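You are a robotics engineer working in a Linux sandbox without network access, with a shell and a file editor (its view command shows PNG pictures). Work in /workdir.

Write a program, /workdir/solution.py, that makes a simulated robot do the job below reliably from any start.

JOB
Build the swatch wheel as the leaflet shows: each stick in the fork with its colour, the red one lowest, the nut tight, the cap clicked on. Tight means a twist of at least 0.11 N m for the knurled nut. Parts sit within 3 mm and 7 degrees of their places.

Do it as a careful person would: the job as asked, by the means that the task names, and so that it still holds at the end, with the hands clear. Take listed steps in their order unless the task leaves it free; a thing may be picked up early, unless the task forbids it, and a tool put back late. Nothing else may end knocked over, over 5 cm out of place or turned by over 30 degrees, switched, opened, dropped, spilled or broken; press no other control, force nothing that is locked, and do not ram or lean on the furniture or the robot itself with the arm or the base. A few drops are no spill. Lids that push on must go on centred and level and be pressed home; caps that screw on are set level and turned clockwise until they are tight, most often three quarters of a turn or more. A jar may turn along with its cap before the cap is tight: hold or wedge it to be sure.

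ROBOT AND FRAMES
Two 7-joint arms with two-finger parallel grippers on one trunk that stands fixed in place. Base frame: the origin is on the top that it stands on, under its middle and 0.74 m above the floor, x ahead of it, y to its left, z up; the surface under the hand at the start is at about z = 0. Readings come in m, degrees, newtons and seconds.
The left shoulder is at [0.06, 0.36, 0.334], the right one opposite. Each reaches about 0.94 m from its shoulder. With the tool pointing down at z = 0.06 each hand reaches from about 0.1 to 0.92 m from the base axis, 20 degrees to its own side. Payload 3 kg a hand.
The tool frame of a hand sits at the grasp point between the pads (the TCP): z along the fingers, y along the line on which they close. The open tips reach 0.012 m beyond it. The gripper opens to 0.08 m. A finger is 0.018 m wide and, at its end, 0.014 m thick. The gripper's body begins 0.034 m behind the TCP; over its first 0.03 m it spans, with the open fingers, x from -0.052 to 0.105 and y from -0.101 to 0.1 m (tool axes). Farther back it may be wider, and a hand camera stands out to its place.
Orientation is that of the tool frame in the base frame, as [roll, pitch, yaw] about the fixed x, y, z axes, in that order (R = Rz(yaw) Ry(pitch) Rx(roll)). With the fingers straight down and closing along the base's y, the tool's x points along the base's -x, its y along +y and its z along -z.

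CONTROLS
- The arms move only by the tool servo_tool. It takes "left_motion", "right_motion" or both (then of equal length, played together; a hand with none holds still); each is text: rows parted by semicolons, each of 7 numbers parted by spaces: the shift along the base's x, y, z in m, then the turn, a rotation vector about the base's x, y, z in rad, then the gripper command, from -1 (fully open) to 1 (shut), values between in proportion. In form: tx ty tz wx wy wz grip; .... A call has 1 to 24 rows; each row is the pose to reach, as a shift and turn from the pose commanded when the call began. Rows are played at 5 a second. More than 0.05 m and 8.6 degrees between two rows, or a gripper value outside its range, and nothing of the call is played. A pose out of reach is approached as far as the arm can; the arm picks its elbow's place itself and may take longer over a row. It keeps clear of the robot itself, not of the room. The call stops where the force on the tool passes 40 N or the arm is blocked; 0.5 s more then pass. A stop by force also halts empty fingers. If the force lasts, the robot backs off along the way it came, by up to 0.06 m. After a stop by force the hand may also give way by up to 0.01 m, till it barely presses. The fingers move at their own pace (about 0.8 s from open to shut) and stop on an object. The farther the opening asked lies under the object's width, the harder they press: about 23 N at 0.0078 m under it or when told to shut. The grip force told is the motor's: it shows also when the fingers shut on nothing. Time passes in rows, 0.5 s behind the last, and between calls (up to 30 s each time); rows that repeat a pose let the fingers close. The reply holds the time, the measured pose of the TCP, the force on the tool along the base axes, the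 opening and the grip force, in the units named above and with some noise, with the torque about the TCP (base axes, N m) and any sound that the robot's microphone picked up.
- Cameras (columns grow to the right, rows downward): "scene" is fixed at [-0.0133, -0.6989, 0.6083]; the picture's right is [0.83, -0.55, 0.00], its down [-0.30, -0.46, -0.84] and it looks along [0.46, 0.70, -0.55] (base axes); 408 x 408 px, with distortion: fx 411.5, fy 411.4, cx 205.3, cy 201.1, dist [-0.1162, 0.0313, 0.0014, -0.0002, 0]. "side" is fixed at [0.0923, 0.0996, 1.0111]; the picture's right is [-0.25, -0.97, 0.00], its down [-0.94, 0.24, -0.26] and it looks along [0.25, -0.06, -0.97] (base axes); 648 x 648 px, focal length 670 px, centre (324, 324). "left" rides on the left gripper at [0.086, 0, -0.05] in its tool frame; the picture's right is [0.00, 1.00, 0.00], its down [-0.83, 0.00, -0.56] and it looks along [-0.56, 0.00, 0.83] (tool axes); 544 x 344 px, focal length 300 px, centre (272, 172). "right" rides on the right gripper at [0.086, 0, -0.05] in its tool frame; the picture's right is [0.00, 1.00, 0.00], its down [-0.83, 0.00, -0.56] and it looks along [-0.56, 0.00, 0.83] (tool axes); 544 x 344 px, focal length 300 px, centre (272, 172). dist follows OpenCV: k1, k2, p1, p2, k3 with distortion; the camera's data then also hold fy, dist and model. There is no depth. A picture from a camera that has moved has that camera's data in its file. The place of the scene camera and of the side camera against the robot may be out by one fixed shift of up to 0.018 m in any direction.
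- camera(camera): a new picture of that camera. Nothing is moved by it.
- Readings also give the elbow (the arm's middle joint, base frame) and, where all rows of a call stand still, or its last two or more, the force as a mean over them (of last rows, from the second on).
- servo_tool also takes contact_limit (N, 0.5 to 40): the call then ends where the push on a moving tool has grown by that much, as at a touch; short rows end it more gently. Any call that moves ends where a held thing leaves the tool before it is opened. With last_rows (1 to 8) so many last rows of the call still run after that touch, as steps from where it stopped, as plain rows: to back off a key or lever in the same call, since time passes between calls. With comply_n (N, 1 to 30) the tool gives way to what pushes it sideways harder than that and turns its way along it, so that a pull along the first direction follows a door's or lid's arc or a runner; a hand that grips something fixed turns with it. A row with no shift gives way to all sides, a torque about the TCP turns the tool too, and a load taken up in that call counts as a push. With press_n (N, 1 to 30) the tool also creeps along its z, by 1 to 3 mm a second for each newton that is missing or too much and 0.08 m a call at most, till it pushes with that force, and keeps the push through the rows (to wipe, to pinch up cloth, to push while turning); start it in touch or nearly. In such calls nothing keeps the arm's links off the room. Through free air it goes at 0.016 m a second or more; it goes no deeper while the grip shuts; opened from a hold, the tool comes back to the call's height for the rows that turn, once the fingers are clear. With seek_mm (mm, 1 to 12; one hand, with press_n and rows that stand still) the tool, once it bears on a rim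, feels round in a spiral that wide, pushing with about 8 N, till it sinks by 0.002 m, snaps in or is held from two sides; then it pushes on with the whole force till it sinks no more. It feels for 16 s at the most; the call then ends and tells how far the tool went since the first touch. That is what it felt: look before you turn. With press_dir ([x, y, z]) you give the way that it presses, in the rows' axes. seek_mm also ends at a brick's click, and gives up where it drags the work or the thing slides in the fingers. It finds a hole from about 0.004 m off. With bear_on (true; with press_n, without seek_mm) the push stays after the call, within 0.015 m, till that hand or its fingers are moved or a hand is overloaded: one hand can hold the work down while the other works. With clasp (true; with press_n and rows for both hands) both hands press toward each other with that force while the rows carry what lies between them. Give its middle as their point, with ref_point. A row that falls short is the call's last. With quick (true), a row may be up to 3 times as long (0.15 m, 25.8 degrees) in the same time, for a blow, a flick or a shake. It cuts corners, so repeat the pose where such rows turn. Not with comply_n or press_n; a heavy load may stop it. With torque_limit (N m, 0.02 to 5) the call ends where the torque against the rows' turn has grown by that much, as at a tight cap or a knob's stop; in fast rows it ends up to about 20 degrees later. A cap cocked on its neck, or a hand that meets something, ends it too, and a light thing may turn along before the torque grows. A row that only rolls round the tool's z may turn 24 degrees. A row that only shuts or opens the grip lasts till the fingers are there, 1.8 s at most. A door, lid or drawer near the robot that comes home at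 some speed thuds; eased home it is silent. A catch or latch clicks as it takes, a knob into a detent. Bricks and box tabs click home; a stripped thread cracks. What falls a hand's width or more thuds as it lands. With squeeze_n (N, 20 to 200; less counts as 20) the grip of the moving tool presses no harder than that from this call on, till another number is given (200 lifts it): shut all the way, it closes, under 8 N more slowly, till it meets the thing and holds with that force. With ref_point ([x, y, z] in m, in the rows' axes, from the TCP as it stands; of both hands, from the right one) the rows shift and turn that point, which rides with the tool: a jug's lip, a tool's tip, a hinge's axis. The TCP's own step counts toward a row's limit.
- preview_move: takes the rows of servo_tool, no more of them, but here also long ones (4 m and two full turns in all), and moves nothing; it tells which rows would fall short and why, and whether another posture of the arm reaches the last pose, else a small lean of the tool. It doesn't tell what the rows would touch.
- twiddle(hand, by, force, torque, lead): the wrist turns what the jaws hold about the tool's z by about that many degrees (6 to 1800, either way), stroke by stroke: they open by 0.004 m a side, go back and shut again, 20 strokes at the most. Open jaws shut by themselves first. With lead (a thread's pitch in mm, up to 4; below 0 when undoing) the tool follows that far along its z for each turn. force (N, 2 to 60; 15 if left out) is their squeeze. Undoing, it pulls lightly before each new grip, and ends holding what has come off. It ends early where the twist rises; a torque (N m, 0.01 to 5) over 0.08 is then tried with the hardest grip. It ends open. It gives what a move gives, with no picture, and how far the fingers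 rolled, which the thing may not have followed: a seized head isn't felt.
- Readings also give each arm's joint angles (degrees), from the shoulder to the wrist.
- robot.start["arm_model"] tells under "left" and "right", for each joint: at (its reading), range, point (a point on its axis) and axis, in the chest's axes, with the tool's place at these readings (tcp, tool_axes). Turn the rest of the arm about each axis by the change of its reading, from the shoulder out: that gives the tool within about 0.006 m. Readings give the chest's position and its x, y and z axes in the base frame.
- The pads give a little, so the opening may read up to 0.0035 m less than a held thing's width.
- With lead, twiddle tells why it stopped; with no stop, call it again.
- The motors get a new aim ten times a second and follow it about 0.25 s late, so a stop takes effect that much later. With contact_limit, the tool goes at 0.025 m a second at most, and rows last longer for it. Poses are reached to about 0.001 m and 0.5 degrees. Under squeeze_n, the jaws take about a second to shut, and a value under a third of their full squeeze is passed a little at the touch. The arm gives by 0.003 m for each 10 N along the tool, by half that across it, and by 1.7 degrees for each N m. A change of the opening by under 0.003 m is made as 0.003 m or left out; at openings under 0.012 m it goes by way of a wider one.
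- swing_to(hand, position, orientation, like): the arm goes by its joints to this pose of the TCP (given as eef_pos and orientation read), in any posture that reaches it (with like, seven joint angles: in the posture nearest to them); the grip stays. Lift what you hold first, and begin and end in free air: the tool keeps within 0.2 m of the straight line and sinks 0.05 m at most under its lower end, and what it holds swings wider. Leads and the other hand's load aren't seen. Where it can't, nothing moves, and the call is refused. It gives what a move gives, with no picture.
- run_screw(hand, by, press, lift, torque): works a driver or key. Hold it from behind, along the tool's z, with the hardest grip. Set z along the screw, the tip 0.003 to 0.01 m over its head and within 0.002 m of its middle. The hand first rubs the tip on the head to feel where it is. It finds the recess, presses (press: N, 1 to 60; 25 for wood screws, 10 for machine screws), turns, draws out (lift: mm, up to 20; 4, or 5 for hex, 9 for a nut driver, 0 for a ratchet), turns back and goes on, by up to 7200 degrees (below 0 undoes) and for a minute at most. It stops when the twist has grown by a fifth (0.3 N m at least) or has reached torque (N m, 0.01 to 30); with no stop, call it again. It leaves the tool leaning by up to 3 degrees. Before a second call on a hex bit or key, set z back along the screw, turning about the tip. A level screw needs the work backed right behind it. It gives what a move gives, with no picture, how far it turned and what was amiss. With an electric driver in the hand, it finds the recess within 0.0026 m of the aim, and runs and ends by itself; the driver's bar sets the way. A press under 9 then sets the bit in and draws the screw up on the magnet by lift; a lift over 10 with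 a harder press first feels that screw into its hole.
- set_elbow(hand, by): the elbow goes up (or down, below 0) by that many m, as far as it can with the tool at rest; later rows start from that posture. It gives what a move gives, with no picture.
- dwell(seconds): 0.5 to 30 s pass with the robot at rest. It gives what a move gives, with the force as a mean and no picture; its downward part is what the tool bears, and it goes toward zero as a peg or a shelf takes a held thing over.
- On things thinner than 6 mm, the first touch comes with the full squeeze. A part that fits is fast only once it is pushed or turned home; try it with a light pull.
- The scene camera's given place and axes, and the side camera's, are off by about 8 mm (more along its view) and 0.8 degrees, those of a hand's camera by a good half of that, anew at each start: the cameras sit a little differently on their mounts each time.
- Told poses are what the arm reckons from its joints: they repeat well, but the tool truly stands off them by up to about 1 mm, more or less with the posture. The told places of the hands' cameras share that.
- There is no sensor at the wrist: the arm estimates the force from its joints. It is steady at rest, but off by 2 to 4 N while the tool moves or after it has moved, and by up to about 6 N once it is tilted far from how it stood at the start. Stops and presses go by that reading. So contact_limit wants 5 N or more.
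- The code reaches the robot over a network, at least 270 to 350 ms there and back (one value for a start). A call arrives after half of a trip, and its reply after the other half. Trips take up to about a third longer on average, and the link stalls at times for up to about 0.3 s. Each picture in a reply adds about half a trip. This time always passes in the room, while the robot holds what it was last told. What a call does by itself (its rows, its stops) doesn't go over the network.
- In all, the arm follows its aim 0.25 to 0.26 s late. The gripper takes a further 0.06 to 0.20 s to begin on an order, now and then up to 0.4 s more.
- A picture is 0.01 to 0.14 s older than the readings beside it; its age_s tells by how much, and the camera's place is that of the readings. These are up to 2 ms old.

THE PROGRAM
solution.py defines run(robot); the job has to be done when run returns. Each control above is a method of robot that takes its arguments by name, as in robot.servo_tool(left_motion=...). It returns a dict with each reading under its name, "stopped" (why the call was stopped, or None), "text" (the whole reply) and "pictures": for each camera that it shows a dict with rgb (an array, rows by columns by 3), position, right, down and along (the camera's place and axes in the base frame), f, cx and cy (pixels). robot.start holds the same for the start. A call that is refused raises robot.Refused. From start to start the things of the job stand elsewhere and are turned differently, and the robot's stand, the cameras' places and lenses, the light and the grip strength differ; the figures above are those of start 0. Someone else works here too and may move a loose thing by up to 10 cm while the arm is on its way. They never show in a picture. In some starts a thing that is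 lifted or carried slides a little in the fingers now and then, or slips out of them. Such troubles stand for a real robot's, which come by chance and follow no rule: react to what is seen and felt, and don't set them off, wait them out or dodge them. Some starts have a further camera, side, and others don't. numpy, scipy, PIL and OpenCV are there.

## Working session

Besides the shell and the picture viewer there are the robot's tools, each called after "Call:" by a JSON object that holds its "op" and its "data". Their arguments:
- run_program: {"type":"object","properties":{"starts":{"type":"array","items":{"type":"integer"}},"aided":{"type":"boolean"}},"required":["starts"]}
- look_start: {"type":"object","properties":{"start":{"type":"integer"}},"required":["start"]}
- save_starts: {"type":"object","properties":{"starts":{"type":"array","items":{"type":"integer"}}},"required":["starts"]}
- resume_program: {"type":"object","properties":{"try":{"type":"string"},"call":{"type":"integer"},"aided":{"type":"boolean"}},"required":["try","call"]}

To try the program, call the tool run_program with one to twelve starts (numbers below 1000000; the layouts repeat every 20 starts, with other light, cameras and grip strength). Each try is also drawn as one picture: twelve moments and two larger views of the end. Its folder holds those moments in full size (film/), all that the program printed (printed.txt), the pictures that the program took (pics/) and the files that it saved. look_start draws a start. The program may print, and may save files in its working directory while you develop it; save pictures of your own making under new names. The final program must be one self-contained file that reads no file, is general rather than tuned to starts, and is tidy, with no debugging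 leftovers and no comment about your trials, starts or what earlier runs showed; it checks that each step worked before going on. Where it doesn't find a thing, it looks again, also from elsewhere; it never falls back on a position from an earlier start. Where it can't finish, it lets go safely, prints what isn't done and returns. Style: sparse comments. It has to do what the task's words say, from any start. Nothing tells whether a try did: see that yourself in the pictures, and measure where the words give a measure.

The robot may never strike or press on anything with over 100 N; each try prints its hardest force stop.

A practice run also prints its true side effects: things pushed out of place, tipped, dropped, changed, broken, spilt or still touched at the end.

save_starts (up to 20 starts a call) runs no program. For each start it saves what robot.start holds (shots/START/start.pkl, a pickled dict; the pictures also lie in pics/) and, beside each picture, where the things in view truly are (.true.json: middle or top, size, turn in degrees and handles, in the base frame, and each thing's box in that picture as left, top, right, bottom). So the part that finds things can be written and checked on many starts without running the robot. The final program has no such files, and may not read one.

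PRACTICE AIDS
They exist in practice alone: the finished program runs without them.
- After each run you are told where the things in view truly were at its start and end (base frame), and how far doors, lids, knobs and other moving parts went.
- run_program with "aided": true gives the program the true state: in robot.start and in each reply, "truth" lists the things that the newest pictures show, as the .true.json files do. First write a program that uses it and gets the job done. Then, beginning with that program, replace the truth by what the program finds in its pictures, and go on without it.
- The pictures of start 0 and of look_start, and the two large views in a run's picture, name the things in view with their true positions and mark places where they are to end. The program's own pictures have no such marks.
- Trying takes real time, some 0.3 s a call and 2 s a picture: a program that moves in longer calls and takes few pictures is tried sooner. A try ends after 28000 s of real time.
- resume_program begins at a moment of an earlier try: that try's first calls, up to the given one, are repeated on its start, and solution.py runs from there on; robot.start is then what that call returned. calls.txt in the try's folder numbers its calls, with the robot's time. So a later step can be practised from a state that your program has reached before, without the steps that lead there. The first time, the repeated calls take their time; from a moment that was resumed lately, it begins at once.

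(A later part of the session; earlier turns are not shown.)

```bash
cd /workdir; cat src/3_things.py
```

```text
def fork_yaw(k):
    return -k * FORK_STEP


def seat(k):
    """The place of stick k in the base's frame, whose x points at the red fork."""
    return placed((0, 0, FIRST_LEVEL + k * STICK_T), fork_yaw(k))


DOTS = np.array([apply(turn('z', fork_yaw(k)), (DOT_CIRCLE, 0, PLATE_TOP)) for k in range(13)])


def behind_stick(points, eye, stick):
    P, e = apply(inv(stick), points), apply(inv(stick), eye)
    hit = P + (e - P) * (P[:, 2] / (P[:, 2] - e[2]))[:, None]
    return (P[:, 2] < 0) & (abs(hit[:, 1]) < 0.009) & (hit[:, 0] > -0.01) & (hit[:, 0] < TIP_END)


def behind_forks(points, eye):
    heights = np.arange(0.0, 0.05, 0.002)
    P = points[:, None] + (eye - points)[:, None] * (heights[:, None] / (eye - points)[:, None, 2:])
    steps = -np.degrees(np.arctan2(P[..., 1], P[..., 0])) / FORK_STEP
    radius = length(P[..., :2])
    return ((abs(radius - FORK_R) < 0.0042) & (abs(steps - steps.round()) < 0.41) &
            (P[..., 2] < FIRST_LEVEL + 0.0105 + steps.round() % 13 * STICK_T)).any(1)


def base_outline(view, T, sticks):
    eye = apply(inv(T), view.eye)
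    rows = np.vstack([rim(PLATE_R, 0.0, PLATE_TOP, eye, -1, 160)] +
                     [circle(DOT_R, PLATE_TOP, 1, 28, dot[:2]) for dot in DOTS])
    hidden = behind_forks(rows[:, :3], eye)
    for stick in sticks:
        hidden |= behind_stick(apply(T, rows[:, :3]), view.eye, stick)
    return rows[~hidden]


def fit_base(view, guess, sticks=(), loose=False):
    """The base's pose from its rim and dots, with the given sticks in front of them."""
    spread = (0.01, 0.01, 0.01, 0.7, 0.7, 4) if loose else (0.005, 0.005, 0.001, 0.03, 0.03, 3)
    return fit_outline(view, lambda T: base_outline(view, T, sticks), guess, spread, (8, 5, 3, 2, 1.5))


def find_base_near(view, guess, sticks=(), loose=False):
    poses = [shift(*step) @ guess for step in grid(*[np.arange(-8, 9) * 0.003] * 2, [0])]
    scores = outline_scores(view, base_outline(view, guess, sticks), poses, 2.0)
    return fit_base(view, poses[scores.argmax()], sticks, loose)


def disc_mean(image, outer, inner=0.0, weights=None):
    n = int(np.ceil(outer))
    r = np.hypot(*np.mgrid[-n:n + 1, -n:n + 1])
    kernel = ((r <= outer) & (r >= inner)).astype(np.float32)
    kernel /= kernel.sum()
    if weights is None:
        return cv2.filter2D(image, -1, kernel)
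    return cv2.filter2D(image * weights, -1, kernel) / np.maximum(cv2.filter2D(weights, -1, kernel), 0.02)


def peaks_of(score, floor, radius, most):
    score, found = score.copy(), []
    while len(found) < most and score.max() > floor:
        i, j = np.unravel_index(score.argmax(), score.shape)
        found.append((i, j))
        cv2.circle(score, (int(j), int(i)), int(radius), float(floor) - 1, -1)
    return found


def find_base(view):
    """The base anywhere in the picture: a dark plate with the ring of coloured dots."""
    cell = 0.003
    points, rgb, seen = view.plan(PLATE_TOP, cell)
    light, seen = np.log(rgb.mean(-1) + 10), seen.astype(np.float32)
    score = (disc_mean(light, 0.11 / cell, 0.094 / cell, seen) - disc_mean(light, 0.086 / cell, 0, seen))
    score *= disc_mean(seen, 0.088 / cell) > 0.6
    wanted = np.log(np.array(list(COLOURS.values())) + 0.05)
    wanted -= wanted.mean(0)
    spots, yaws = DOTS * [1.03, 1.03, 1], range(0, 360, 3)
    rings = np.array([apply(turn('z', yaw), spots) for yaw in yaws])
    best = 0.5, None
    for i, j in peaks_of(score, 0.15, 0.08 / cell, 3):
        middle = points[i, j] * [1, 1, 0]
        centres = middle + grid(*[np.arange(-0.015, 0.016, 0.003)] * 2, [0])
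        colours, shown = view.colours(centres[:, None, None] + rings, 1.0)
        shown &= [~behind_forks(spots, apply(inv(placed(middle, yaw)), view.eye)) for yaw in yaws]
        got = np.log(colours + 10)
        got = (got - (got * shown[..., None]).sum(2, keepdims=True) /
               np.maximum(shown.sum(2), 1)[..., None, None]) * shown[..., None]
        match = (got * wanted).sum((2, 3)) / np.sqrt((got ** 2).sum((2, 3)) * (wanted ** 2).sum() + 1e-6)
        c, a = np.unravel_index(match.argmax(), match.shape)
        if match[c, a] > best[0]:
            best = match[c, a], placed(centres[c], yaws[a])
    if best[1] is None:
        return None
    base, share = fit_base(view, best[1], loose=True)
    return base if share > 0.6 else None


def stick_outline(eye, tip=True):
    """In the stick's frame: the origin is in the hole, x runs toward the coloured tip."""
    half = STICK_T / 2 - 0.0002
    ring = rim(RING_R, -half, half, eye, 1, 44)
    rows = [ring[ring[:, 0] < 0.003], rim(HOLE_R, -half, half, eye, -1, 24, bore=True)]
    xs = np.arange(0.008, 0.08, 0.004)
    for side in (-1, 1):
        z = -half if side * eye[1] > STICK_W / 2 else half
        rows.append(grid(xs, [side * STICK_W / 2], [z], [-side], [0], [0], [1]))
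    if tip:
        oval = circle(1.0, 0.001, 0, 28)
        oval[:, :2] = oval[:, :2] * [0.019, 0.0072] + [TIP_END - 0.019, 0]
        oval[:, 4] *= 0.0072 / 0.019
        rows.append(oval[oval[:, 0] > 0.088])
    return np.vstack(rows)


def fit_stick(view, guess, spread, reaches=(4, 3, 2, 1.5), tip=True):
    return fit_outline(view, lambda T: stick_outline(apply(inv(T), view.eye), tip), guess, spread, reaches)


def tip_colour(view, stick):
    """The tip's colour against the shaft's white, or None where it is out of sight."""
    tip, seen = view.colours(apply(stick, grid(np.arange(0.092, 0.111, 0.002), (-0.002, 0, 0.002), [0.002])))
    shaft, shown = view.colours(apply(stick, grid(np.arange(0.01, 0.08, 0.002), (-0.002, 0, 0.002), [0.001])))
    if seen.mean() < 0.5 or shown.mean() < 0.3:
        return None
    return np.median(tip[seen], 0) / np.percentile(shaft[shown], 65, axis=0)


def colour_gaps(colour):
    step = np.log((colour + 0.15) / (np.array(list(COLOURS.values())) + 0.15))
    return length(step - 0.4 * step.mean(1, keepdims=True))


def find_sticks(view, level=RACK_LEVEL):
    """Sticks lying about level in the picture: (pose, tip colour, share of the outline met)."""
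    cell = 0.0015
    points, rgb, seen = view.plan(level, cell)
    white = np.log(rgb.min(-1) + 20).astype(np.float32)
    seen = seen.astype(np.float32)
    white = np.where(seen > 0, white, np.median(white[seen > 0]))
    u, v = np.mgrid[-26:27, -26:27] * cell
    score, angle = np.zeros_like(white), np.zeros_like(white)
    for yaw in range(0, 180, 6):
        c, s = np.cos(np.radians(yaw)), np.sin(np.radians(yaw))
        band = np.clip((0.004 - abs(v * c - u * s)) / cell, 0, 1) * (abs(u * c + v * s) < 0.036)
        mean = cv2.filter2D(white, -1, (band / band.sum()).astype(np.float32))
        flanks = [cv2.warpAffine(mean, np.array([[1, 0, d * c], [0, 1, -d * s]]), mean.shape[::-1],
                                 borderMode=cv2.BORDER_REPLICATE) for d in (-0.011 / cell, 0.011 / cell)]
        ridge = mean - np.maximum(*flanks)
        angle[ridge > score] = yaw
        score = np.maximum(score, ridge)
    score *= seen
    found = []
    for i, j in peaks_of(score, 0.1, 0.015 / cell, 60):
        if any(behind_stick(points[i, j][None] - [0, 0, 0.01], points[i, j] + [0, 0, 1], s[0])[0] for s in found):
            continue
        trials = []
        for yaw in (angle[i, j], angle[i, j] + 180):
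            line = placed(points[i, j], yaw)
            poses = [line @ turn('z', a) @ shift(x) for x in np.arange(-0.08, -0.01, 0.001) for a in (-2, 0, 2)]
            scores = outline_scores(view, stick_outline(apply(inv(line), view.eye)), poses)
            trials.append((scores.max(), poses[scores.argmax()]))
        best, guess = max(trials, key=lambda t: t[0])
        if best < 0.3:
            continue
        stick, share = fit_stick(view, guess, (0.003, 0.003, 0.0007, 0.3, 0.5, 3), (3, 2, 1.5))
        colour = tip_colour(view, stick)
        if share > 0.78 and colour is not None:
            found.append((stick, colour, share))
    return found


def part_outline(kind, eye):
    """In the part's frame: the origin is in the middle of its underside, z runs along its bore."""
    rows, (radius, height) = [silhouette(PROFILES[kind], eye)], PROFILES[kind][-1]
    if kind != 'cap' and eye[2] > height + 0.3 * length(eye):
        top = circle(radius - 0.0001, height, count=48)
        rows.append(top[((eye - top[:, :3])[:, :2] * top[:, :2]).sum(1) > 0.002 * radius])
        if kind == 'nut':
            rows.append(circle(0.0028, height - 0.0002, -1, 24))
        else:
            rows += [circle(0.0039, height, 0, 16), circle(0.0029, height - 0.001, -1, 24)]
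    return np.vstack(rows)


def fit_part(view, kind, guess, spread, reaches=(4, 3, 2, 1.5)):
    return fit_outline(view, lambda T: part_outline(kind, apply(inv(T), view.eye)), guess, spread, reaches)


def middle_of(kind, T):
    return apply(T, (0, 0, HEIGHT[kind] / 2))


def lying(kind, point, yaw):
    """The pose of a part on its side, with its top toward yaw."""
    return placed((point[0], point[1], RADIUS[kind]), yaw) @ turn('y', 90) @ shift(z=-HEIGHT[kind] / 2)


def is_upright(T):
    return T[2, 2] > 0.8


def find_blobs(view):
    """Small things alone on the top: their places, and the logarithm of their colour against it."""
    cell = 0.0015
    points, rgb, seen = view.plan(0.009, cell)
    log = np.log(rgb + 5)
    soft = cv2.GaussianBlur(log, (0, 0), 1.2)
    ring = np.array([np.roll(soft, (round(i), round(j)), (0, 1)) for i, j in circle(0.022 / cell, 0, count=12)[:, :2]])
    around = np.median(ring, 0)
    uneven = np.sort(length(ring - around), 0)[7]
    tint = around - np.log(TABLE_TINT)
    step = disc_mean(log, 0.007 / cell) - around
    light = step.mean(-1)
    score = length(step - light[..., None]) + 0.3 * abs(light)
    score *= ((uneven < 0.3) & (tint.std(-1) < 0.075) & (tint.mean(-1) > np.median(log[seen]) - 0.75) &
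              (disc_mean(seen.astype(np.float32), 0.013 / cell) > 0.99))
    return [(points[i, j], step[i, j]) for i, j in peaks_of(score, 0.08, 0.02 / cell, 25)]


def kinds_by_colour(step):
    red, yellow, light = step[0] - step[1], step[1] - step[2], step.mean()
    if red < -0.1:
        return ['cap'] if yellow > 0.1 and light < -0.1 else []
    if red > 0.3 and abs(yellow) < 0.17:
        return ['washer']
    if red > 0.2 and yellow > 0.3:
        return ['nut']
    if 0.04 < red < 0.3 and 0.02 < yellow < 0.6:
        return ['collar', 'nut'] if light > 0 else ['collar'] if yellow < 0.25 else []
    return []


def locate_part(view, kind, point, tipped=False):
    """The best pose for this part near a point on the top, and how well it shows there.

    The cap is tried on its side too, and with tipped so are the others.
    """
    pixel = length(view.eye - point) / view.focal[0]
    offsets = grid(*[np.arange(-5, 6) * 0.0012] * 2, [0])
    stances = [shift(point[0], point[1])]
    if kind == 'cap' or tipped:
        stances += [lying(kind, point, yaw) for yaw in range(0, 360, 10)]
    trials, fits = [], []
    for stance in stances:
        poses = np.repeat(stance[None], len(offsets), 0)
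        poses[:, :3, 3] += offsets
        outline = part_outline(kind, apply(inv(stance), view.eye))
        scores = outline_scores(view, outline, poses, max(0.8, 0.0005 / pixel))
        trials.append((scores.max(), poses[scores.argmax()]))
    for _, guess in sorted(trials, key=lambda t: -t[0]):
        if len(fits) < 3 and all(guess[:3, 2] @ T[:3, 2] < 0.8 for T, _ in fits):
            spread = (0.002, 0.002, 0.0003, 0.1, 0.1, 0.1) if is_upright(guess) else (0.0003, 0.002, 0.002, 8, 0.2, 0.1)
            T, share = fit_part(view, kind, guess, spread, np.maximum(np.array([15, 10, 7, 0]) * 1e-4 / pixel, 1.5))
            fits.append((T, (share + outline_scores(view, part_outline(kind, apply(inv(T), view.eye)), [T])[0]) / 2))
    return max(fits, key=lambda f: f[1])


def find_parts(view, is_free):
    """Small parts in the picture, where is_free(point) holds: (share met, kind, pose)."""
    found = []
    for point, step in find_blobs(view):
        fits = [locate_part(view, kind, point) + (kind,) for kind in kinds_by_colour(step) if is_free(point)]
        if fits:
            T, share, kind = max(fits, key=lambda f: f[1])
            found.append((share, kind, T))
    return found


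def find_leaflet(views, base):
    """The middle of the leaflet's lower edge, with x pointing to its back."""
    across, back = np.arange(-0.55, 0.55, 0.004), np.arange(0.08, 0.4, 0.002)
    best = 0.12, None
    for yaw in range(-36, 37, 2):
        frame = placed(base[:3, 3], yaw)
        points = apply(frame, grid(back, across, [0.0])).reshape(len(back), len(across), 3)
        total, count = 0, 1e-3
        for view in views:
            rgb, seen = view.colours(points, 0.8)
            log = np.log(rgb + 10)
            paper = np.clip((log[..., 0] - log[..., 2] + 0.17) / 0.15, -1, 1)
            paper[log[..., 0] - log[..., 2] > 0.25] = -0.5
            total, count = total + paper * seen, count + seen
        paper = (total / count).astype(np.float32)
        band = cv2.blur(paper, (1, 5))
        edge = np.minimum(np.roll(band, -3, 0), -np.roll(band, 3, 0))
        score = cv2.blur(edge, (int(LEAFLET_W / 0.004), 1), borderType=cv2.BORDER_CONSTANT)[5:-5]
        i, j = np.unravel_index(score.argmax(), score.shape)
        if score[i, j] > best[0]:
            best = score[i, j], frame @ shift(back[i + 5], across[j], -base[2, 3])
    return best[1]
```

```bash
cd /workdir; cat src/4_arm.py
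```

```text
class Arm:
    """One arm: its readings, its kinematics, its moves and its camera."""

    def __init__(self, robot, side):
        self.robot, self.side = robot, side
        self.outward = 1 if side == 'left' else -1
        model, chest = robot.start['arm_model'][side], np.array(robot.start['chest position'])
        self.zero, self.limits = np.array(model['at'], float), np.array(model['range'], float)
        self.pivots, self.axes = model['point'] + chest, np.array(model['axis'], float)
        self.axes /= length(self.axes)[:, None]
        self.rest = shift(*(model['tcp'] + chest))
        self.rest[:3, :3] = Rotation.from_matrix(np.transpose(model['tool_axes'])).as_matrix()
        self.shoulder = self.pivots[0]
        self.read(robot.start)
        self.aim, self.opening = self.pose.copy(), 0.08
        picture = robot.start['pictures'][side]
        camera = shift(*picture['position'])
        camera[:3, :3] = Rotation.from_matrix(np.c_[picture['right'], picture['down'], picture['along']]).as_matrix()
        self.mount = inv(self.pose) @ camera
        self.gains, self.finger_margin = np.ones(3, np.float32), 60
        self.load = None
        self.home = placed((0.28, 0.42 * self.outward, 0.7), -45 * self.outward) @ pointing_down()
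        self.home_joints = self.postures(self.home)[0][0]
        self.home_body = self.body(self.home_joints, 0.08)

    def read(self, reply):
        key = self.side + '_'
        self.pose = shift(*reply[key + 'eef_pos'])
        self.pose[:3, :3] = Rotation.from_euler('xyz', reply[key + 'orientation'], degrees=True).as_matrix()
        self.joints = np.array(reply[key + 'joint angles'], float)
        self.width, self.force = reply[key + 'gripper_width'], np.array(reply[key + 'contact_force'])
        self.reply = reply
        dbg(' ', self.side[0], self.pose[:3, 3] * 1e3, 'w', self.width, 'F', self.force, 'q', self.joints, reply.get('stopped') or '')
        return reply

    def forward(self, joints):
        T, pivots, axes = np.eye(4), [], []
        for axis, point, angle in zip(self.axes, self.pivots, np.radians(joints - self.zero)):
            pivots.append(T[:3, :3] @ point + T[:3, 3])
            axes.append(T[:3, :3] @ axis)
            S = spin(axis * angle)
            S[:3, 3] = point - S[:3, :3] @ point
            T = T @ S
        return T @ self.rest, np.array(pivots), np.array(axes)

    def solve(self, T, joints):
        """The easiest posture for T near these joints, and its strain; None if T is out of reach."""
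        low, high = self.limits.T
        room = np.array([20, 15, 20, 8, 20, 18, 14])
        ease = np.array([0, 0, 1 / 50, 0, 1 / 80, 0, 0])
        q = np.clip(joints, low + 2, high - 2)
        for _ in range(40):
            now, pivots, axes = self.forward(q)
            miss = np.r_[(T[:3, 3] - now[:3, 3]) * 5000, cv2.Rodrigues(T[:3, :3] @ now[:3, :3].T)[0][:, 0] * 1500]
            J = np.radians(np.c_[np.cross(axes, now[:3, 3] - pivots) * 5000, axes * 1500].T)
            excess = (q - np.clip(q, low + room, high - room)) / room * 2.5
            firm = (excess != 0) / room * 2.5
            step = np.linalg.solve(J.T @ J + np.diag(ease ** 2 + firm ** 2 + 2e-4),
                                   J.T @ miss - ease ** 2 * q - firm * excess)
            q = q + step / max(1, abs(step).max() / 20)
            if abs(step).max() < 0.05:
                break
        if length(miss) > 5 or (q < low + 2.5).any() or (q > high - 2.5).any():
            return None
        return q, float(((ease * q) ** 2).sum() + (excess ** 2).sum())

    def postures(self, T):
        """Elbow-up postures for T, the easiest first."""
        wrist = apply(T, (0, 0, -0.2)) - self.shoulder
        seed = np.array([np.degrees(np.arctan2(wrist[1], wrist[0])) * self.axes[0, 2], 0, 0, 130, 0, 50, 0])
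        now, _, axes = self.forward(seed)
        heading = T[:3, 0] - T[2, 0] * T[:3, 2] / T[2, 2] if abs(T[2, 2]) > 0.3 else T[:3, 0]
        roll = (np.degrees(np.arctan2(heading[1], heading[0])) - yaw_of(now)) * np.sign(axes[6, 2])
        middle = self.limits[6].mean()
        roll = middle + wrap(roll - middle)
        found = []
        for swivel, laps in itertools.product((0, -50, 50), (0, -np.sign(roll - middle))):
            if abs(roll + 360 * laps - middle) < 225 and not (found and found[0][1] < 0.5):
                result = self.solve(T, seed + [-swivel, 0, swivel, 0, 0, 0, roll + 360 * laps])
                if result and all(abs(result[0] - q).max() > 10 for q, _ in found):
                    found.append(result)
        return sorted(found, key=lambda f: f[1])

    def body(self, joints, opening, load=None):
        """Spheres (centre, radius) that outline the arm from the elbow on, and what it holds."""
        T, pivots, _ = self.forward(joints)
        w = opening / 2
        hand = [grid((-0.009, 0.009), (-w - 0.014, -w, w, w + 0.014), [FINGER_TIP]),
                grid((-0.011, 0.011), (-w - 0.024, w + 0.024), [-0.015]),
                grid((-0.018, 0, 0.018), np.linspace(-0.1, 0.1, 15), [-0.035]),
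                grid((-0.03, 0.03), np.linspace(-0.1, 0.1, 5), (-0.06, -0.1)),
                grid([-0.052], (-0.02, 0, 0.02), (-0.043, -0.083)),
                grid([0.09], (-0.02, 0, 0.02), [-0.046]), grid([0.105], (-0.02, 0, 0.02), [-0.068]),
                grid((0.05, 0.072), (-0.02, 0.02), [-0.06])]
        hand = apply(T, np.vstack(hand + ([] if load is None else [load])))
        wrist = apply(T, grid([0], [0], (-0.13, -0.2, -0.25)))
        return np.vstack([np.c_[hand, np.zeros(len(hand))], np.c_[wrist, np.full(3, 0.052)],
                          np.c_[np.linspace(pivots[3], pivots[5], 5), np.full(5, 0.07)]])

    def move(self, T=None, opening=None, step=0.04, rest=1, **options):
        """A straight move. Gives the reason if it was stopped."""
        T = self.aim if T is None else T
        self.opening = self.opening if opening is None else opening
        grip = 1 - self.opening / 0.04
        while True:
            way, roll = T[:3, 3] - self.aim[:3, 3], rotvec(T @ inv(self.aim))
            count = int(max(1, np.ceil(length(way) / step), np.ceil(np.degrees(length(roll)) / 8)))
            parts = [k / count for k in range(1, min(count, 24 - rest) + 1)]
            rows = [np.r_[way * f, roll * f, grip] for f in parts + parts[-1:] * rest]
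            motion = '; '.join(' '.join('%.6f' % v for v in row) for row in rows)
            stopped = self.read(self.robot.servo_tool(**{self.side + '_motion': motion}, **options))['stopped']
            self.aim[:3, :3] = spin(rows[-1][3:6])[:3, :3] @ self.aim[:3, :3]
            self.aim[:3, 3] += rows[-1][:3]
            if stopped or 'press_n' in options or length(self.aim[:3, 3] - self.pose[:3, 3]) > 0.004:
                self.aim = self.pose.copy()
                return stopped or (None if 'press_n' in options else 'fell short')
            if parts[-1] == 1:
                return None

    def swing(self, T, joints):
        angles = Rotation.from_matrix(T[:3, :3]).as_euler('xyz', degrees=True)
        stopped = self.read(self.robot.swing_to(hand=self.side, position=T[:3, 3].tolist(),
                                                orientation=angles.tolist(), like=joints.tolist()))['stopped']
        self.aim = (self.pose if stopped else T).copy()
        return stopped

    def look(self):
        view = View(self.robot.camera(camera=self.side)['pictures'][self.side], self)
        dbg_view(view)
        return view


class Room:
    """What the arms have to keep clear of."""

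    def __init__(self, arms):
        self.arms = arms
        self.base, self.leaflet, self.racks, self.parts, self.stack = None, None, [], {}, 0

    def leaflet_gap(self, P):
        if self.leaflet is None:
            return np.maximum(P[:, 2] - LEAFLET_H - 0.02, 0.38 - P[:, 0])
        x, y, z = apply(inv(self.leaflet), P).T
        face = (z * LEAFLET_DEPTH - x * LEAFLET_H) / np.hypot(LEAFLET_H, LEAFLET_DEPTH)
        return np.max([face, abs(y) - LEAFLET_W / 2 - 0.005, z - LEAFLET_H - 0.01], 0)

    def wheel_gap(self, P):
        x, y, z = apply(inv(self.base), P).T
        r = np.hypot(x, y)
        level = FIRST_LEVEL + np.round(-np.degrees(np.arctan2(y, x)) / FORK_STEP) % 13 * STICK_T
        gaps = [np.maximum(r - PLATE_R - 0.003, z - PLATE_TOP - 0.003), np.maximum(r - 0.072, z - level - 0.0095),
                np.maximum(r - 0.011, z - PIN_TOP - 0.005)]
        for k in range(self.stack):
            x, y, z = apply(inv(self.base @ seat(k)), P).T
            gaps.append(np.max([abs(x - 0.055) - 0.067, abs(y) - 0.012, z - 0.007], 0))
        return np.min(gaps, 0)

    def fork_gap(self, P):
        x, y, z = apply(inv(self.base), P).T
        r = np.hypot(x, y)
        level = FIRST_LEVEL + np.round(-np.degrees(np.arctan2(y, x)) / FORK_STEP) % 13 * STICK_T
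        return np.minimum(np.maximum(abs(r - FORK_R) - 0.004, z - level - 0.0095), np.maximum(r - 0.006, z - PIN_TOP))

    def other(self, arm):
        return self.arms[arm is self.arms[0]]

    def clearance(self, arm, spheres, beside, skip=()):
        """The least room left round an arm's body, beyond the margins.

        beside is the other arm's body, and skip names what the hand may reach into.
        """
        P, radius = spheres[:, :3], spheres[:, 3]
        x, y, z = P.T
        reach = [T[:2, 3] for T in self.racks + list(self.parts.values())] + [(0, 0)]
        walls = np.maximum((0.74, 0.62), np.max(reach, 0) + (0.1, 0.16))
        gaps = [z - 0.001, self.leaflet_gap(P) - 0.01, walls[0] - x, walls[1] - y,
                np.max([x - 0.085, abs(y) - 0.03, z - 0.125], 0) - 0.01,
                np.hypot(x + 0.01 + 0.18 * np.clip(z - 0.11, 0, 1), y) - 0.06]
        for other in self.arms:
            gaps.append(np.maximum(length(P[:, :2] - other.shoulder[:2]) - np.interp(z, (0.2, 0.26), (0.09, 0.115)),
                                   z - 0.42) + 0.06 * (other is arm) * (radius > 0.06))
        gaps.append((length(P[:, None] - beside[:, :3]) - beside[:, 3]).min(1) - 0.04)
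        if self.base is not None:
            gaps.append(self.fork_gap(P) if 'wheel' in skip else self.wheel_gap(P))
        if 'racks' not in skip:
            for slot in self.racks:
                a, b, _ = apply(inv(slot), P).T
                gaps.append(np.max([abs(a - 0.055) - 0.066, abs(b) - 0.024, z - 0.024], 0))
        for kind, T in self.parts.items():
            if kind not in skip:
                middle = middle_of(kind, T)
                gaps.append(np.maximum(length(P[:, :2] - middle[:2]) - 0.018, z - 2 * middle[2] - 0.003))
        return float((np.min(gaps, 0) - radius).min())

    def reach(self, arm, poses, opening, skip=()):
        """The posture for the first of these poses from which all of them are in reach and clear.

        Gives it with its cost, or None.
        """
        best, beside = None, self.other(arm).home_body
        for first, _ in arm.postures(poses[0]):
            q, cost = first, 0.0
            for i, T in enumerate(poses):
                result = arm.solve(T, q)
                room = result and self.clearance(arm, arm.body(result[0], opening), beside, skip if i else ())
                if not result or room < 0:
                    break
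                q, cost = result[0], max(cost, result[1])
            else:
                cost += 5 * max(0.0, length(poses[0][:2, 3] - arm.shoulder[:2]) - 0.55)
                if best is None or cost < best[1]:
                    best = first, cost
        return best

    def path_is_clear(self, arm, start, end):
        def room(q):
            return self.clearance(arm, arm.body(q, arm.opening, arm.load), beside)

        beside = self.other(arm).body(self.other(arm).joints, 0.08)
        ends = [arm.forward(q)[0][:3, 3] for q in (start, end)]
        least = min(0, room(start)) - 0.001
        for f in np.linspace(0, 1, int(abs(end - start).max() / 5) + 4)[1:-1]:
            q = start + f * (end - start)
            p = arm.forward(q)[0][:3, 3]
            if (room(q) < least or p[2] < min(ends[0][2], ends[1][2]) - 0.02 or
                    length(p - ends[0] - f * (ends[1] - ends[0])) > 0.12):
                return False
        return True

    def routes(self, arm, T, end):
        """Ways to the posture end, each a list of (pose, posture), the most direct first."""
        start = arm.joints
        if self.path_is_clear(arm, start, end):
            yield [(T, end)]
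        here = arm.forward(start)[0]
        for stops, (rise, inward) in itertools.product(
                ([0.5], [0.25, 0.5, 0.75], [0, 0.33, 0.67, 1]),
                ((0.02, 0), (0.07, 0), (0.07, 0.5), (0.14, 0), (0.14, 0.5), (0.22, 0.3), (0.22, 0.8))):
            route, q = [], start
            for f in stops:
                guess = start + f * (end - start)
                via = arm.forward(guess)[0]
                p = here[:3, 3] + f * (T[:3, 3] - here[:3, 3]) + (0, 0, rise)
                via[:3, 3] = p + inward * np.sin(np.pi * f) * (np.array([0.36, 0.05 * arm.outward, p[2]]) - p)
                result = arm.solve(via, guess)
                if not result or not self.path_is_clear(arm, q, result[0]):
                    break
                q = result[0]
                route.append((via, q))
            else:
                if self.path_is_clear(arm, q, end):
                    yield route + [(T, end)]

    def travel(self, arm, T, joints):
        """Brings the tool through free air to T, in that posture."""
        for _ in range(3):
            for route in self.routes(arm, T, joints):
                before = arm.joints
                try:
                    for via, q in route:
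                        stopped = arm.swing(via, q)
                        if stopped:
                            raise Trouble('the %s arm was stopped on its way: %s' % (arm.side, stopped))
                    return
                except arm.robot.Refused as refusal:
                    dbg('refused', refusal)
                    if arm.joints is not before:
                        break
        raise Trouble('the %s arm finds no clear way' % arm.side)
```

```bash
cd /workdir; cat src/5_job.py
```

```text
VANTAGES = [(0.33, 0.33, 30), (0.30, 0.05, 30), (0.22, 0.22, 40), (0.42, 0.36, 22), (0.25, 0.42, 36), (0.42, 0.1, 22)]
CALIBRATION_VIEWS = [(0, 29, 0.36, 0), (0, 29, 0.2, 0.04), (-20, 0, 0.18, 0), (-90, 10, 0.19, 0), (-170, 0, 0.18, 0),
                     (-190, 20, 0.22, -0.04), (-190, 20, 0.38, 0.08)]
STICK_OPENING = 0.019
STICK_POINTS = grid(np.linspace(-RING_R, TIP_END, 9), (-0.006, 0.006), [-STICK_T / 2])


def above(T, rise=0.1):
    """A tool pose drawn back from T, upward and the way that the hand leans."""
    return shift(*(-0.9 * rise * T[:2, 2]), rise) @ T


def lowest(T, points):
    return apply(T, points)[:, 2].min()


def fingertips(width):
    return grid((-0.009, 0.009), (-width / 2 - 0.014, width / 2 + 0.014), [FINGER_TIP])


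def stick_grasp(at, lean, reverse=False):
    """The tool's pose in the frame of the stick that it holds."""
    return shift(at) @ turn('z', 180 * reverse) @ pointing_down(lean) @ shift(z=-0.008)


def tipped(held, angle):
    return shift(z=0.008) @ turn('y', angle) @ shift(z=-0.008) @ held


def part_grasp(yaw, lean=0):
    return placed((0, 0, 0.014), yaw) @ pointing_down(lean)


class Job:
    def __init__(self, robot):
        self.robot = robot
        self.arms = [Arm(robot, 'left'), Arm(robot, 'right')]
        self.room = Room(self.arms)
        self.sticks, self.parked, self.last = {}, set(), None

    # Getting about

    def park(self, arm):
        if arm not in self.parked:
            self.rise(arm)
            self.room.travel(arm, arm.home, arm.home_joints)
            self.parked.add(arm)

    def rise(self, arm, height=0.12):
        if arm.aim[2, 3] < height - 0.01:
            arm.move(shift(z=height - arm.aim[2, 3]) @ arm.aim)

    def go(self, arm, T, joints=None):
        if joints is None:
            found = self.room.reach(arm, [T], arm.opening)
            if found is None:
                raise Trouble('a place is out of reach of the %s arm' % arm.side)
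            joints = found[0]
        self.park(self.room.other(arm))
        self.parked.discard(arm)
        self.last = arm
        self.rise(arm, min(0.12, T[2, 3]))
        self.room.travel(arm, T, joints)

    def view_from(self, arm, eye, yaw, lean):
        T = turn('z', yaw) @ pointing_down(lean)
        self.go(arm, shift(*(eye - apply(T, arm.mount[:3, 3]))) @ T)
        arm.move(opening=0.08)
        return arm.look()

    def overviews(self, vantages=VANTAGES):
        for (x, y, lean), arm in itertools.product(vantages, self.arms):
            try:
                yield self.view_from(arm, np.array([x, y * arm.outward, 0.5]), 0, lean)
            except Trouble as trouble:
                print('A view is left out:', trouble)

    # Finding things

    def survey(self):
        for arm in self.arms:
            arm.move(shift(-0.03, 0, 0.39 - arm.aim[2, 3]) @ arm.aim)
        views, more = [], self.overviews()
        for view in more:
            if not any(v.arm is view.arm for v in views):
                cast = np.median(view.rgb.reshape(-1, 3), 0) / TABLE_TINT
                view.arm.gains = (cast.mean() / cast).astype(np.float32)
            views.append(view)
            bases = [b for b in map(find_base, views[::-1]) if b is not None] if len(views) >= 4 else []
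            if bases:
                break
        else:
            raise Trouble('the base is nowhere to be seen')
        self.room.base = placed((*bases[0][:2, 3], 0), yaw_of(bases[0]))
        self.room.leaflet = find_leaflet(views, self.room.base)
        for arm in self.arms[::-1]:
            self.calibrate(arm, views)
        self.room.leaflet = find_leaflet(views, self.room.base)
        dbg('leaflet', self.room.leaflet[:3, 3], yaw_of(self.room.leaflet))
        sightings = [s for view in views for s in find_sticks(view)]
        while True:
            self.name_sticks(sightings)
            self.room.racks = list(self.sticks.values())
            self.name_parts(views)
            view = next(more, None) if len(self.sticks) < 13 or len(self.room.parts) < 4 else None
            if view is None:
                break
            views.append(view)
            sightings += find_sticks(view)
        dbg('found', {c: T[:3, 3] * 1e3 for c, T in list(self.sticks.items()) + list(self.room.parts.items())})

    def calibrate(self, arm, far_views):
        """Works out where the camera truly sits on the hand, from views of the base."""
        told = arm.mount

        def misses(x):
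            rows = [x[:3] / 0.01, x[3:6] / 0.015, x[8:9] / 0.0002]
            for tool, base in seen:
                error = inv(placed(x[6:9], x[9])) @ tool @ nudged(told, x) @ base
                far = length(base[:3, 3]) ** 2
                rows += [error[:3, 3] / (0.0003 + far * np.array([0.003, 0.003, 0.008])),
                         rotvec(error) / (0.015, 0.015, 0.003)]
            return np.concatenate(rows)

        def close_views():
            for yaw, lean, height, aside in CALIBRATION_VIEWS:
                behind = height * np.tan(np.radians(29 - lean))
                eye = apply(placed(self.room.base[:3, 3], yaw * arm.outward), (-behind, aside * arm.outward, height))
                try:
                    yield self.view_from(arm, eye, yaw * arm.outward, lean)
                except Trouble as trouble:
                    print('A view is left out:', trouble)

        for _ in range(3):
            seen, arm.mount = [], told
            for view in itertools.chain([v for v in far_views if v.arm is arm], close_views()):
                base = find_base(view)
                if base is None and seen:
                    base, share = find_base_near(view, self.room.base, loose=True)
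                    base = base if share > 0.7 else None
                if base is not None:
                    seen.append((view.tool, inv(view.camera) @ base))
                    fit = least_squares(misses, np.r_[np.zeros(6), self.room.base[:3, 3], yaw_of(self.room.base)],
                                        loss='soft_l1', x_scale=[0.001] * 9 + [0.1])
                    arm.mount, self.room.base = nudged(told, fit.x), placed((*fit.x[6:8], 0), fit.x[9])
            if len(seen) >= 5:
                dbg('calibration', arm.side, fit.x[:9] * 1e3, '\n', fit.fun[7:].reshape(-1, 6))
                if abs(fit.fun[7:]).max() < 8:
                    arm.finger_margin = 6
                    return
            far_views = []
            self.seek_base()
        raise Trouble('the %s camera could not be calibrated' % arm.side)

    def seek_base(self):
        for view in self.overviews(VANTAGES[1:] + VANTAGES[:1]):
            base = find_base(view)
            if base is not None:
                self.room.base = placed((*base[:2, 3], 0), yaw_of(base))
                return
        raise Trouble('the base is nowhere to be seen')

    def name_sticks(self, sightings):
        """Gives each stick that is still loose the colour that fits it best."""
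        groups = []
        for stick, colour, share in sorted(sightings, key=lambda s: -s[2]):
            if not self.behind_leaflet(stick[:3, 3]) and apart(stick, self.room.base) > 0.006:
                near = [g for g in groups if length(apply(g[0], (0.055, 0, 0)) - apply(stick, (0.055, 0, 0))) < 0.014]
                if near:
                    near[0][1].append(colour_gaps(colour))
                else:
                    groups.append((stick, [colour_gaps(colour)]))
        if groups:
            gaps = np.minimum([np.min(g[1], 0) for g in groups], 0.6)[:, self.room.stack:]
            for i, j in zip(*linear_sum_assignment(gaps)):
                if gaps[i, j] < 0.45:
                    self.sticks[ORDER[self.room.stack + j]] = groups[i][0]

    def behind_leaflet(self, point):
        if self.room.leaflet is None:
            return False
        x, y, _ = apply(inv(self.room.leaflet), point)
        return x > -0.005 and abs(y) < LEAFLET_W / 2 + 0.005

    def on_bare_top(self, view, point):
        line = np.linspace(point, view.eye, 60)
        hidden = self.room.leaflet is not None and self.room.leaflet_gap(line).min() < 0.012
        for slot in self.room.racks + list(self.sticks.values()):
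            x, y, _ = apply(inv(slot), line[line[:, 2] < 0.03]).T
            hidden |= ((abs(x - 0.055) < 0.067) & (abs(y) < 0.022)).any()
        return (not hidden and self.room.wheel_gap(line).min() > 0.003 and length(point[:2]) > 0.05 and
                -0.05 < point[0] < 0.72 and all(length(point[:2] - a.shoulder[:2]) > 0.095 for a in self.arms))

    def name_parts(self, views, kinds=tuple(PROFILES)):
        found = [f for view in views for f in find_parts(view, lambda point: self.on_bare_top(view, point))]
        for kind in kinds:
            same = [(share, T) for share, k, T in found if k == kind and share > 0.45]
            votes = [sum(s ** 2 for s, U in same if length(middle_of(kind, T) - middle_of(kind, U)) < 0.01) + share
                     for share, T in same]
            if same:
                self.room.parts[kind] = same[int(np.argmax(votes))][1]

    def placed_sticks(self):
        return [self.room.base @ seat(k) for k in range(self.room.stack)]

    def sight_base(self, view, held=None):
        """The base as this picture shows it."""
        sticks = self.placed_sticks() + ([] if held is None else [view.tool @ held])
        base, share = fit_base(view, self.room.base, sticks)
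        dbg('base', base[:3, 3] * 1e3, np.degrees(rotvec(inv(self.room.base) @ base)), share)
        if share < 0.55:
            raise Trouble('the base is not where it was')
        self.room.base = placed((*base[:2, 3], 0), yaw_of(base))
        return base

    # Sticks

    def plan_stick(self, k):
        """The arm and the grasp that take stick k most easily to its fork."""
        room, stick, best = self.room, self.sticks[ORDER[k]], None
        grasps = sorted((0.08 * lean + 0.5 * (at != 0.04), at, lean) for at in (0.04, 0.03, 0.048) for lean in (0, 10, 20, 30, 36))
        for (cost, at, lean), arm in itertools.product(grasps, self.arms):
            cost += 0.1 * (arm is not self.last)
            if best and best[0] < cost + 0.1:
                continue
            grasp = stick_grasp(at, lean)
            pick = room.reach(arm, [above(stick @ grasp), stick @ grasp], STICK_OPENING, ['racks'])
            place = pick and room.reach(arm, self.poses_on_pin(k, inv(grasp)), 0.016, ['wheel'])
            if place and (best is None or cost + max(pick[1], place[1]) < best[0]):
                best = cost + max(pick[1], place[1]), arm, grasp, pick[0], place[0]
        return best and best[1:]

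    def poses_on_pin(self, k, held):
        return [self.room.base @ placed((0, 0, z), fork_yaw(k)) @ inv(held) for z in (0.115, seat(k)[2, 3] + 0.004)]

    def sight_stick(self, view, colour):
        guess = self.sticks[colour]
        stick, share = fit_stick(view, guess, (0.003, 0.003, 0.0005, 0.2, 0.2, 2), (8, 5, 3, 2, 1.5))
        tint = tip_colour(view, stick)
        dbg('stick', colour, (inv(guess) @ stick)[:3, 3] * 1e3, share, tint)
        if share < 0.7:
            raise Trouble('the %s stick is not where it was' % colour)
        self.sticks[colour] = stick
        return stick

    def take_stick(self, colour, arm, grasp, joints):
        self.go(arm, above(self.sticks[colour] @ grasp), joints)
        arm.move(opening=STICK_OPENING)
        arm.move(shift(z=0.025) @ self.sight_stick(arm.look(), colour) @ grasp)
        stick = self.sight_stick(arm.look(), colour)
        if arm.move(stick @ grasp, contact_limit=8):
            raise Trouble('the fingers met something beside the %s stick' % colour)
        arm.move(opening=0.0)
        if not 0.007 < arm.width < 0.013:
            raise Trouble('the fingers missed the %s stick' % colour)
        held = inv(arm.pose) @ stick
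        held[1, 3] = 0
        arm.load = apply(held, STICK_POINTS)
        arm.move(shift(z=0.025) @ arm.aim, step=0.01, rest=0)
        arm.move(above(stick @ grasp))
        return held

    def sight_held_stick(self, view, held):
        stick, share = fit_stick(view, view.tool @ held, (0.003, 0.001, 0.002, 1.0, 3, 1.0), (8, 5, 3, 2, 1.5), tip=False)
        now = inv(view.tool) @ stick
        dbg('held', (inv(held) @ now)[:3, 3] * 1e3, np.degrees(rotvec(inv(held) @ now)), share)
        if share < 0.4:
            raise Trouble('the stick is not in the fingers as it was')
        return now

    def tipped_by(self, view, held):
        """The angle by which the ring has been pushed up, about the pads."""
        angles = np.arange(-2, 16, 0.5)
        outline = stick_outline(apply(inv(view.tool @ held), view.eye), tip=False)
        scores = outline_scores(view, outline[outline[:, 0] < 0.02], [view.tool @ tipped(held, a) for a in angles])
        dbg('tipped', angles[scores.argmax()], scores.max(), scores[angles > 5].max())
        return angles[scores.argmax()]

    def thread_stick(self, k, arm, held, joints):
        def over_pin(z, ahead=0.0):
            return base @ placed((0, 0, z), fork_yaw(k)) @ shift(ahead) @ inv(held)

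        self.go(arm, self.poses_on_pin(k, held)[0], joints)
        arm.move()
        view = arm.look()
        base = self.sight_base(view, held)
        eye = apply(inv(held), arm.mount[:3, 3])
        ahead = max(0.0, 0.045 + 0.07 * eye[0] / eye[2])
        for attempt in range(5):
            arm.move(over_pin(PIN_TOP + 0.007, ahead), rest=2)
            view = arm.look()
            held = self.sight_held_stick(view, held)
            base = self.sight_base(view, held)
            arm.move(over_pin(PIN_TOP + 0.003))
            dbg('hover', (inv(base) @ arm.pose @ held)[:3, 3] * 1e3)
            stopped = arm.move(over_pin(PIN_TOP - 0.005), step=0.002, contact_limit=6)
            angle = self.tipped_by(arm.look(), held)
            if not stopped and angle < 4:
                break
            held = tipped(held, angle)
            arm.move(shift(z=0.01) @ arm.aim)
        else:
            raise Trouble('the stick does not go on the pin')
        drop = -lowest(inv(held), fingertips(STICK_W)) - STICK_T / 2 + 0.001
        arm.move(over_pin(seat(k)[2, 3] + drop), contact_limit=8)
        dbg_view(View(self.robot.camera(camera=arm.side)['pictures'][arm.side], arm))
        arm.move(opening=0.016)
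        arm.load = None
        arm.move(shift(z=0.125 - arm.aim[2, 3]) @ arm.aim)

    def stick_is_seated(self, k, view):
        """Whether the stick lies in its fork. Its ring may still hang on the pin: the washer takes it down."""
        place = self.sight_base(view, inv(view.tool) @ self.room.base @ seat(k)) @ seat(k)
        lifts = grid(np.arange(0, 0.04, 0.0015), np.arange(0, 0.016, 0.0015), (-1.4, -0.7, 0, 0.7, 1.4))
        poses = [place @ placed((0, 0, ring), yaw) @ spin((0, (ring - fork) / FORK_R, 0)) for ring, fork, yaw in lifts]
        scores = outline_scores(view, stick_outline(apply(inv(place), view.eye)), poses)
        home = scores[lifts[:, 1] < 0.005].max()
        dbg('seated', lifts[scores.argmax()] * [1e3, 1e3, 1], home, scores.max())
        return home > max(0.4, scores.max() - 0.05)

    def add_stick(self, k):
        colour = ORDER[k]
        plan = self.plan_stick(k)
        if not plan:
            raise Trouble('no grasp for the %s stick' % colour)
        arm, grasp, pick, place = plan
        dbg('PLAN', colour, arm.side, grasp[:3, 3], pick, place)
        held = self.take_stick(colour, arm, grasp, pick)
        self.thread_stick(k, arm, held, place)
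        if not self.stick_is_seated(k, arm.look()):
            print('not seated')
        del self.sticks[colour]
        self.room.stack += 1

    # Round parts

    def sight_part(self, view, kind):
        guess = self.room.parts[kind]
        T, share = locate_part(view, kind, middle_of(kind, guess))
        dbg('part', kind, T[:3, 3] * 1e3, (T - guess)[:3, 3] * 1e3, share)
        if share < 0.3:
            raise Trouble('the %s is not where it was' % kind)
        self.room.parts[kind] = T
        return T

    def plan_part(self, kind):
        room, best = self.room, None
        for arm, yaw in itertools.product(self.arms, range(0, 360, 20)):
            T = shift(*room.parts[kind][:3, 3]) @ part_grasp(yaw)
            pick = room.reach(arm, [T @ shift(-0.035, 0, -0.105), T], 2 * RADIUS[kind] + 0.014, [kind])
            place = pick and self.plan_hub(arm)
            if place and (best is None or max(pick[1], place[0]) < best[0]):
                best = max(pick[1], place[0]), arm, yaw, pick[0]
        return best and best[1:]

    def plan_hub(self, arm):
        plans = []
        for yaw in (0, -30, -60, -90, -120, -150):
            T = placed((*self.room.base[:2, 3], 0.125), yaw * arm.outward) @ pointing_down()
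            found = self.room.reach(arm, [T, shift(z=-0.06) @ T], 0.04, ['wheel'])
            if found:
                plans.append((found[1] + 0.002 * abs(yaw), yaw * arm.outward, found[0]))
        return min(plans, key=lambda p: p[0], default=None)

    def take_part(self, kind):
        plan = self.plan_part(kind)
        if not plan:
            raise Trouble('no grasp for the %s' % kind)
        arm, yaw, joints = plan
        dbg('PLAN', kind, arm.side, yaw, joints)
        radius = RADIUS[kind]
        self.go(arm, shift(*self.room.parts[kind][:3, 3]) @ part_grasp(yaw) @ shift(-0.035, 0, -0.105), joints)
        arm.move(opening=2 * radius + 0.014, rest=2)
        arm.move(shift(*self.sight_part(arm.look(), kind)[:2, 3], 0.03) @ part_grasp(yaw))
        part = placed((*self.sight_part(arm.look(), kind)[:2, 3], 0), yaw)
        if arm.move(shift(*part[:2, 3]) @ part_grasp(yaw), contact_limit=8):
            raise Trouble('the fingers met something beside the %s' % kind)
        arm.move(opening=0.0)
        if not -0.005 < arm.width - 2 * radius < 0.002:
            raise Trouble('the fingers missed the %s' % kind)
        held = inv(arm.pose) @ part
        held[1, 3] = 0
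        del self.room.parts[kind]
        arm.move(shift(z=0.11) @ arm.aim)
        return arm, held

    def sight_held_part(self, view, kind, held):
        """The part's pose in the tool's frame, after it may have slid in the fingers."""
        guess = view.tool @ held
        poses = [view.tool @ shift(x, 0, z) @ held for x, z in grid(np.arange(-12, 13) * 6e-4, np.arange(-3, 8) * 1e-3)]
        best = poses[outline_scores(view, part_outline(kind, apply(inv(guess), view.eye)), poses).argmax()]
        T, share = fit_part(view, kind, best, (0.002, 0.0005, 0.002, 0.3, 5, 0.01), (3, 2, 1.5, 1.5))
        dbg('held free', kind, (inv(guess) @ T)[:3, 3] * 1e3, np.degrees(rotvec(inv(guess) @ T)), share)
        if length(middle_of(kind, T) - middle_of(kind, guess)) < 0.002 and T[:3, 2] @ guess[:3, 2] > 0.997:
            T, share = fit_part(view, kind, guess, (0.0003, 0.0005, 0.0002, 0.1, 0.2, 0.01), (5, 3, 2, 1.5))
            dbg('held near', kind, (inv(guess) @ T)[:3, 3] * 1e3, np.degrees(rotvec(inv(guess) @ T)), share)
        if share < 0.4:
            raise Trouble('the %s is not in the fingers as it was' % kind)
        return inv(view.tool) @ T

    def bring_to_pin(self, kind, arm, held):
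        _, yaw, joints = self.plan_hub(arm)
        self.go(arm, placed((*self.room.base[:2, 3], 0.125), yaw) @ pointing_down(), joints)
        arm.move()
        view = arm.look()
        base = self.sight_base(view)
        held = self.sight_held_part(view, kind, held)
        hub = base @ turn('z', yaw - yaw_of(base))
        arm.move(hub @ shift(z=PIN_TOP + 0.005) @ inv(held), rest=2)
        view = arm.look()
        held = self.sight_held_part(view, kind, held)
        base = self.sight_base(view)
        return base @ turn('z', yaw - yaw_of(base)), held

    def add_ring(self, kind, level):
        arm, held = self.take_part(kind)
        hub, held = self.bring_to_pin(kind, arm, held)
        arm.move(hub @ shift(z=PIN_TOP + 0.002) @ inv(held))
        if arm.move(hub @ shift(z=level) @ inv(held), contact_limit=10):
            print('the %s does not go on the pin' % kind)
        dbg_view(View(self.robot.camera(camera=arm.side)['pictures'][arm.side], arm))
        arm.move(opening=2 * RADIUS[kind] + 0.008)
        arm.move(shift(z=0.125 - arm.aim[2, 3]) @ arm.aim)
        arm.look()

    def add_nut(self):
        arm, held = self.take_part('nut')
        hub, held = self.bring_to_pin('nut', arm, held)
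        arm.move(hub @ shift(z=PIN_TOP + 0.002) @ inv(held))
        self.more(arm, hub, held)

    def more(self, arm, hub, held):
        pass

    def build(self):
        self.survey()
        self.add_ring('collar', 0.034)
        for k in range(13):
            self.add_stick(k)
        self.add_ring('washer', 0.0505)
        self.add_nut()


def run(robot):
    job = Job(robot)
    try:
        job.build()
    except Trouble as trouble:
        print('Not finished:', trouble)
```

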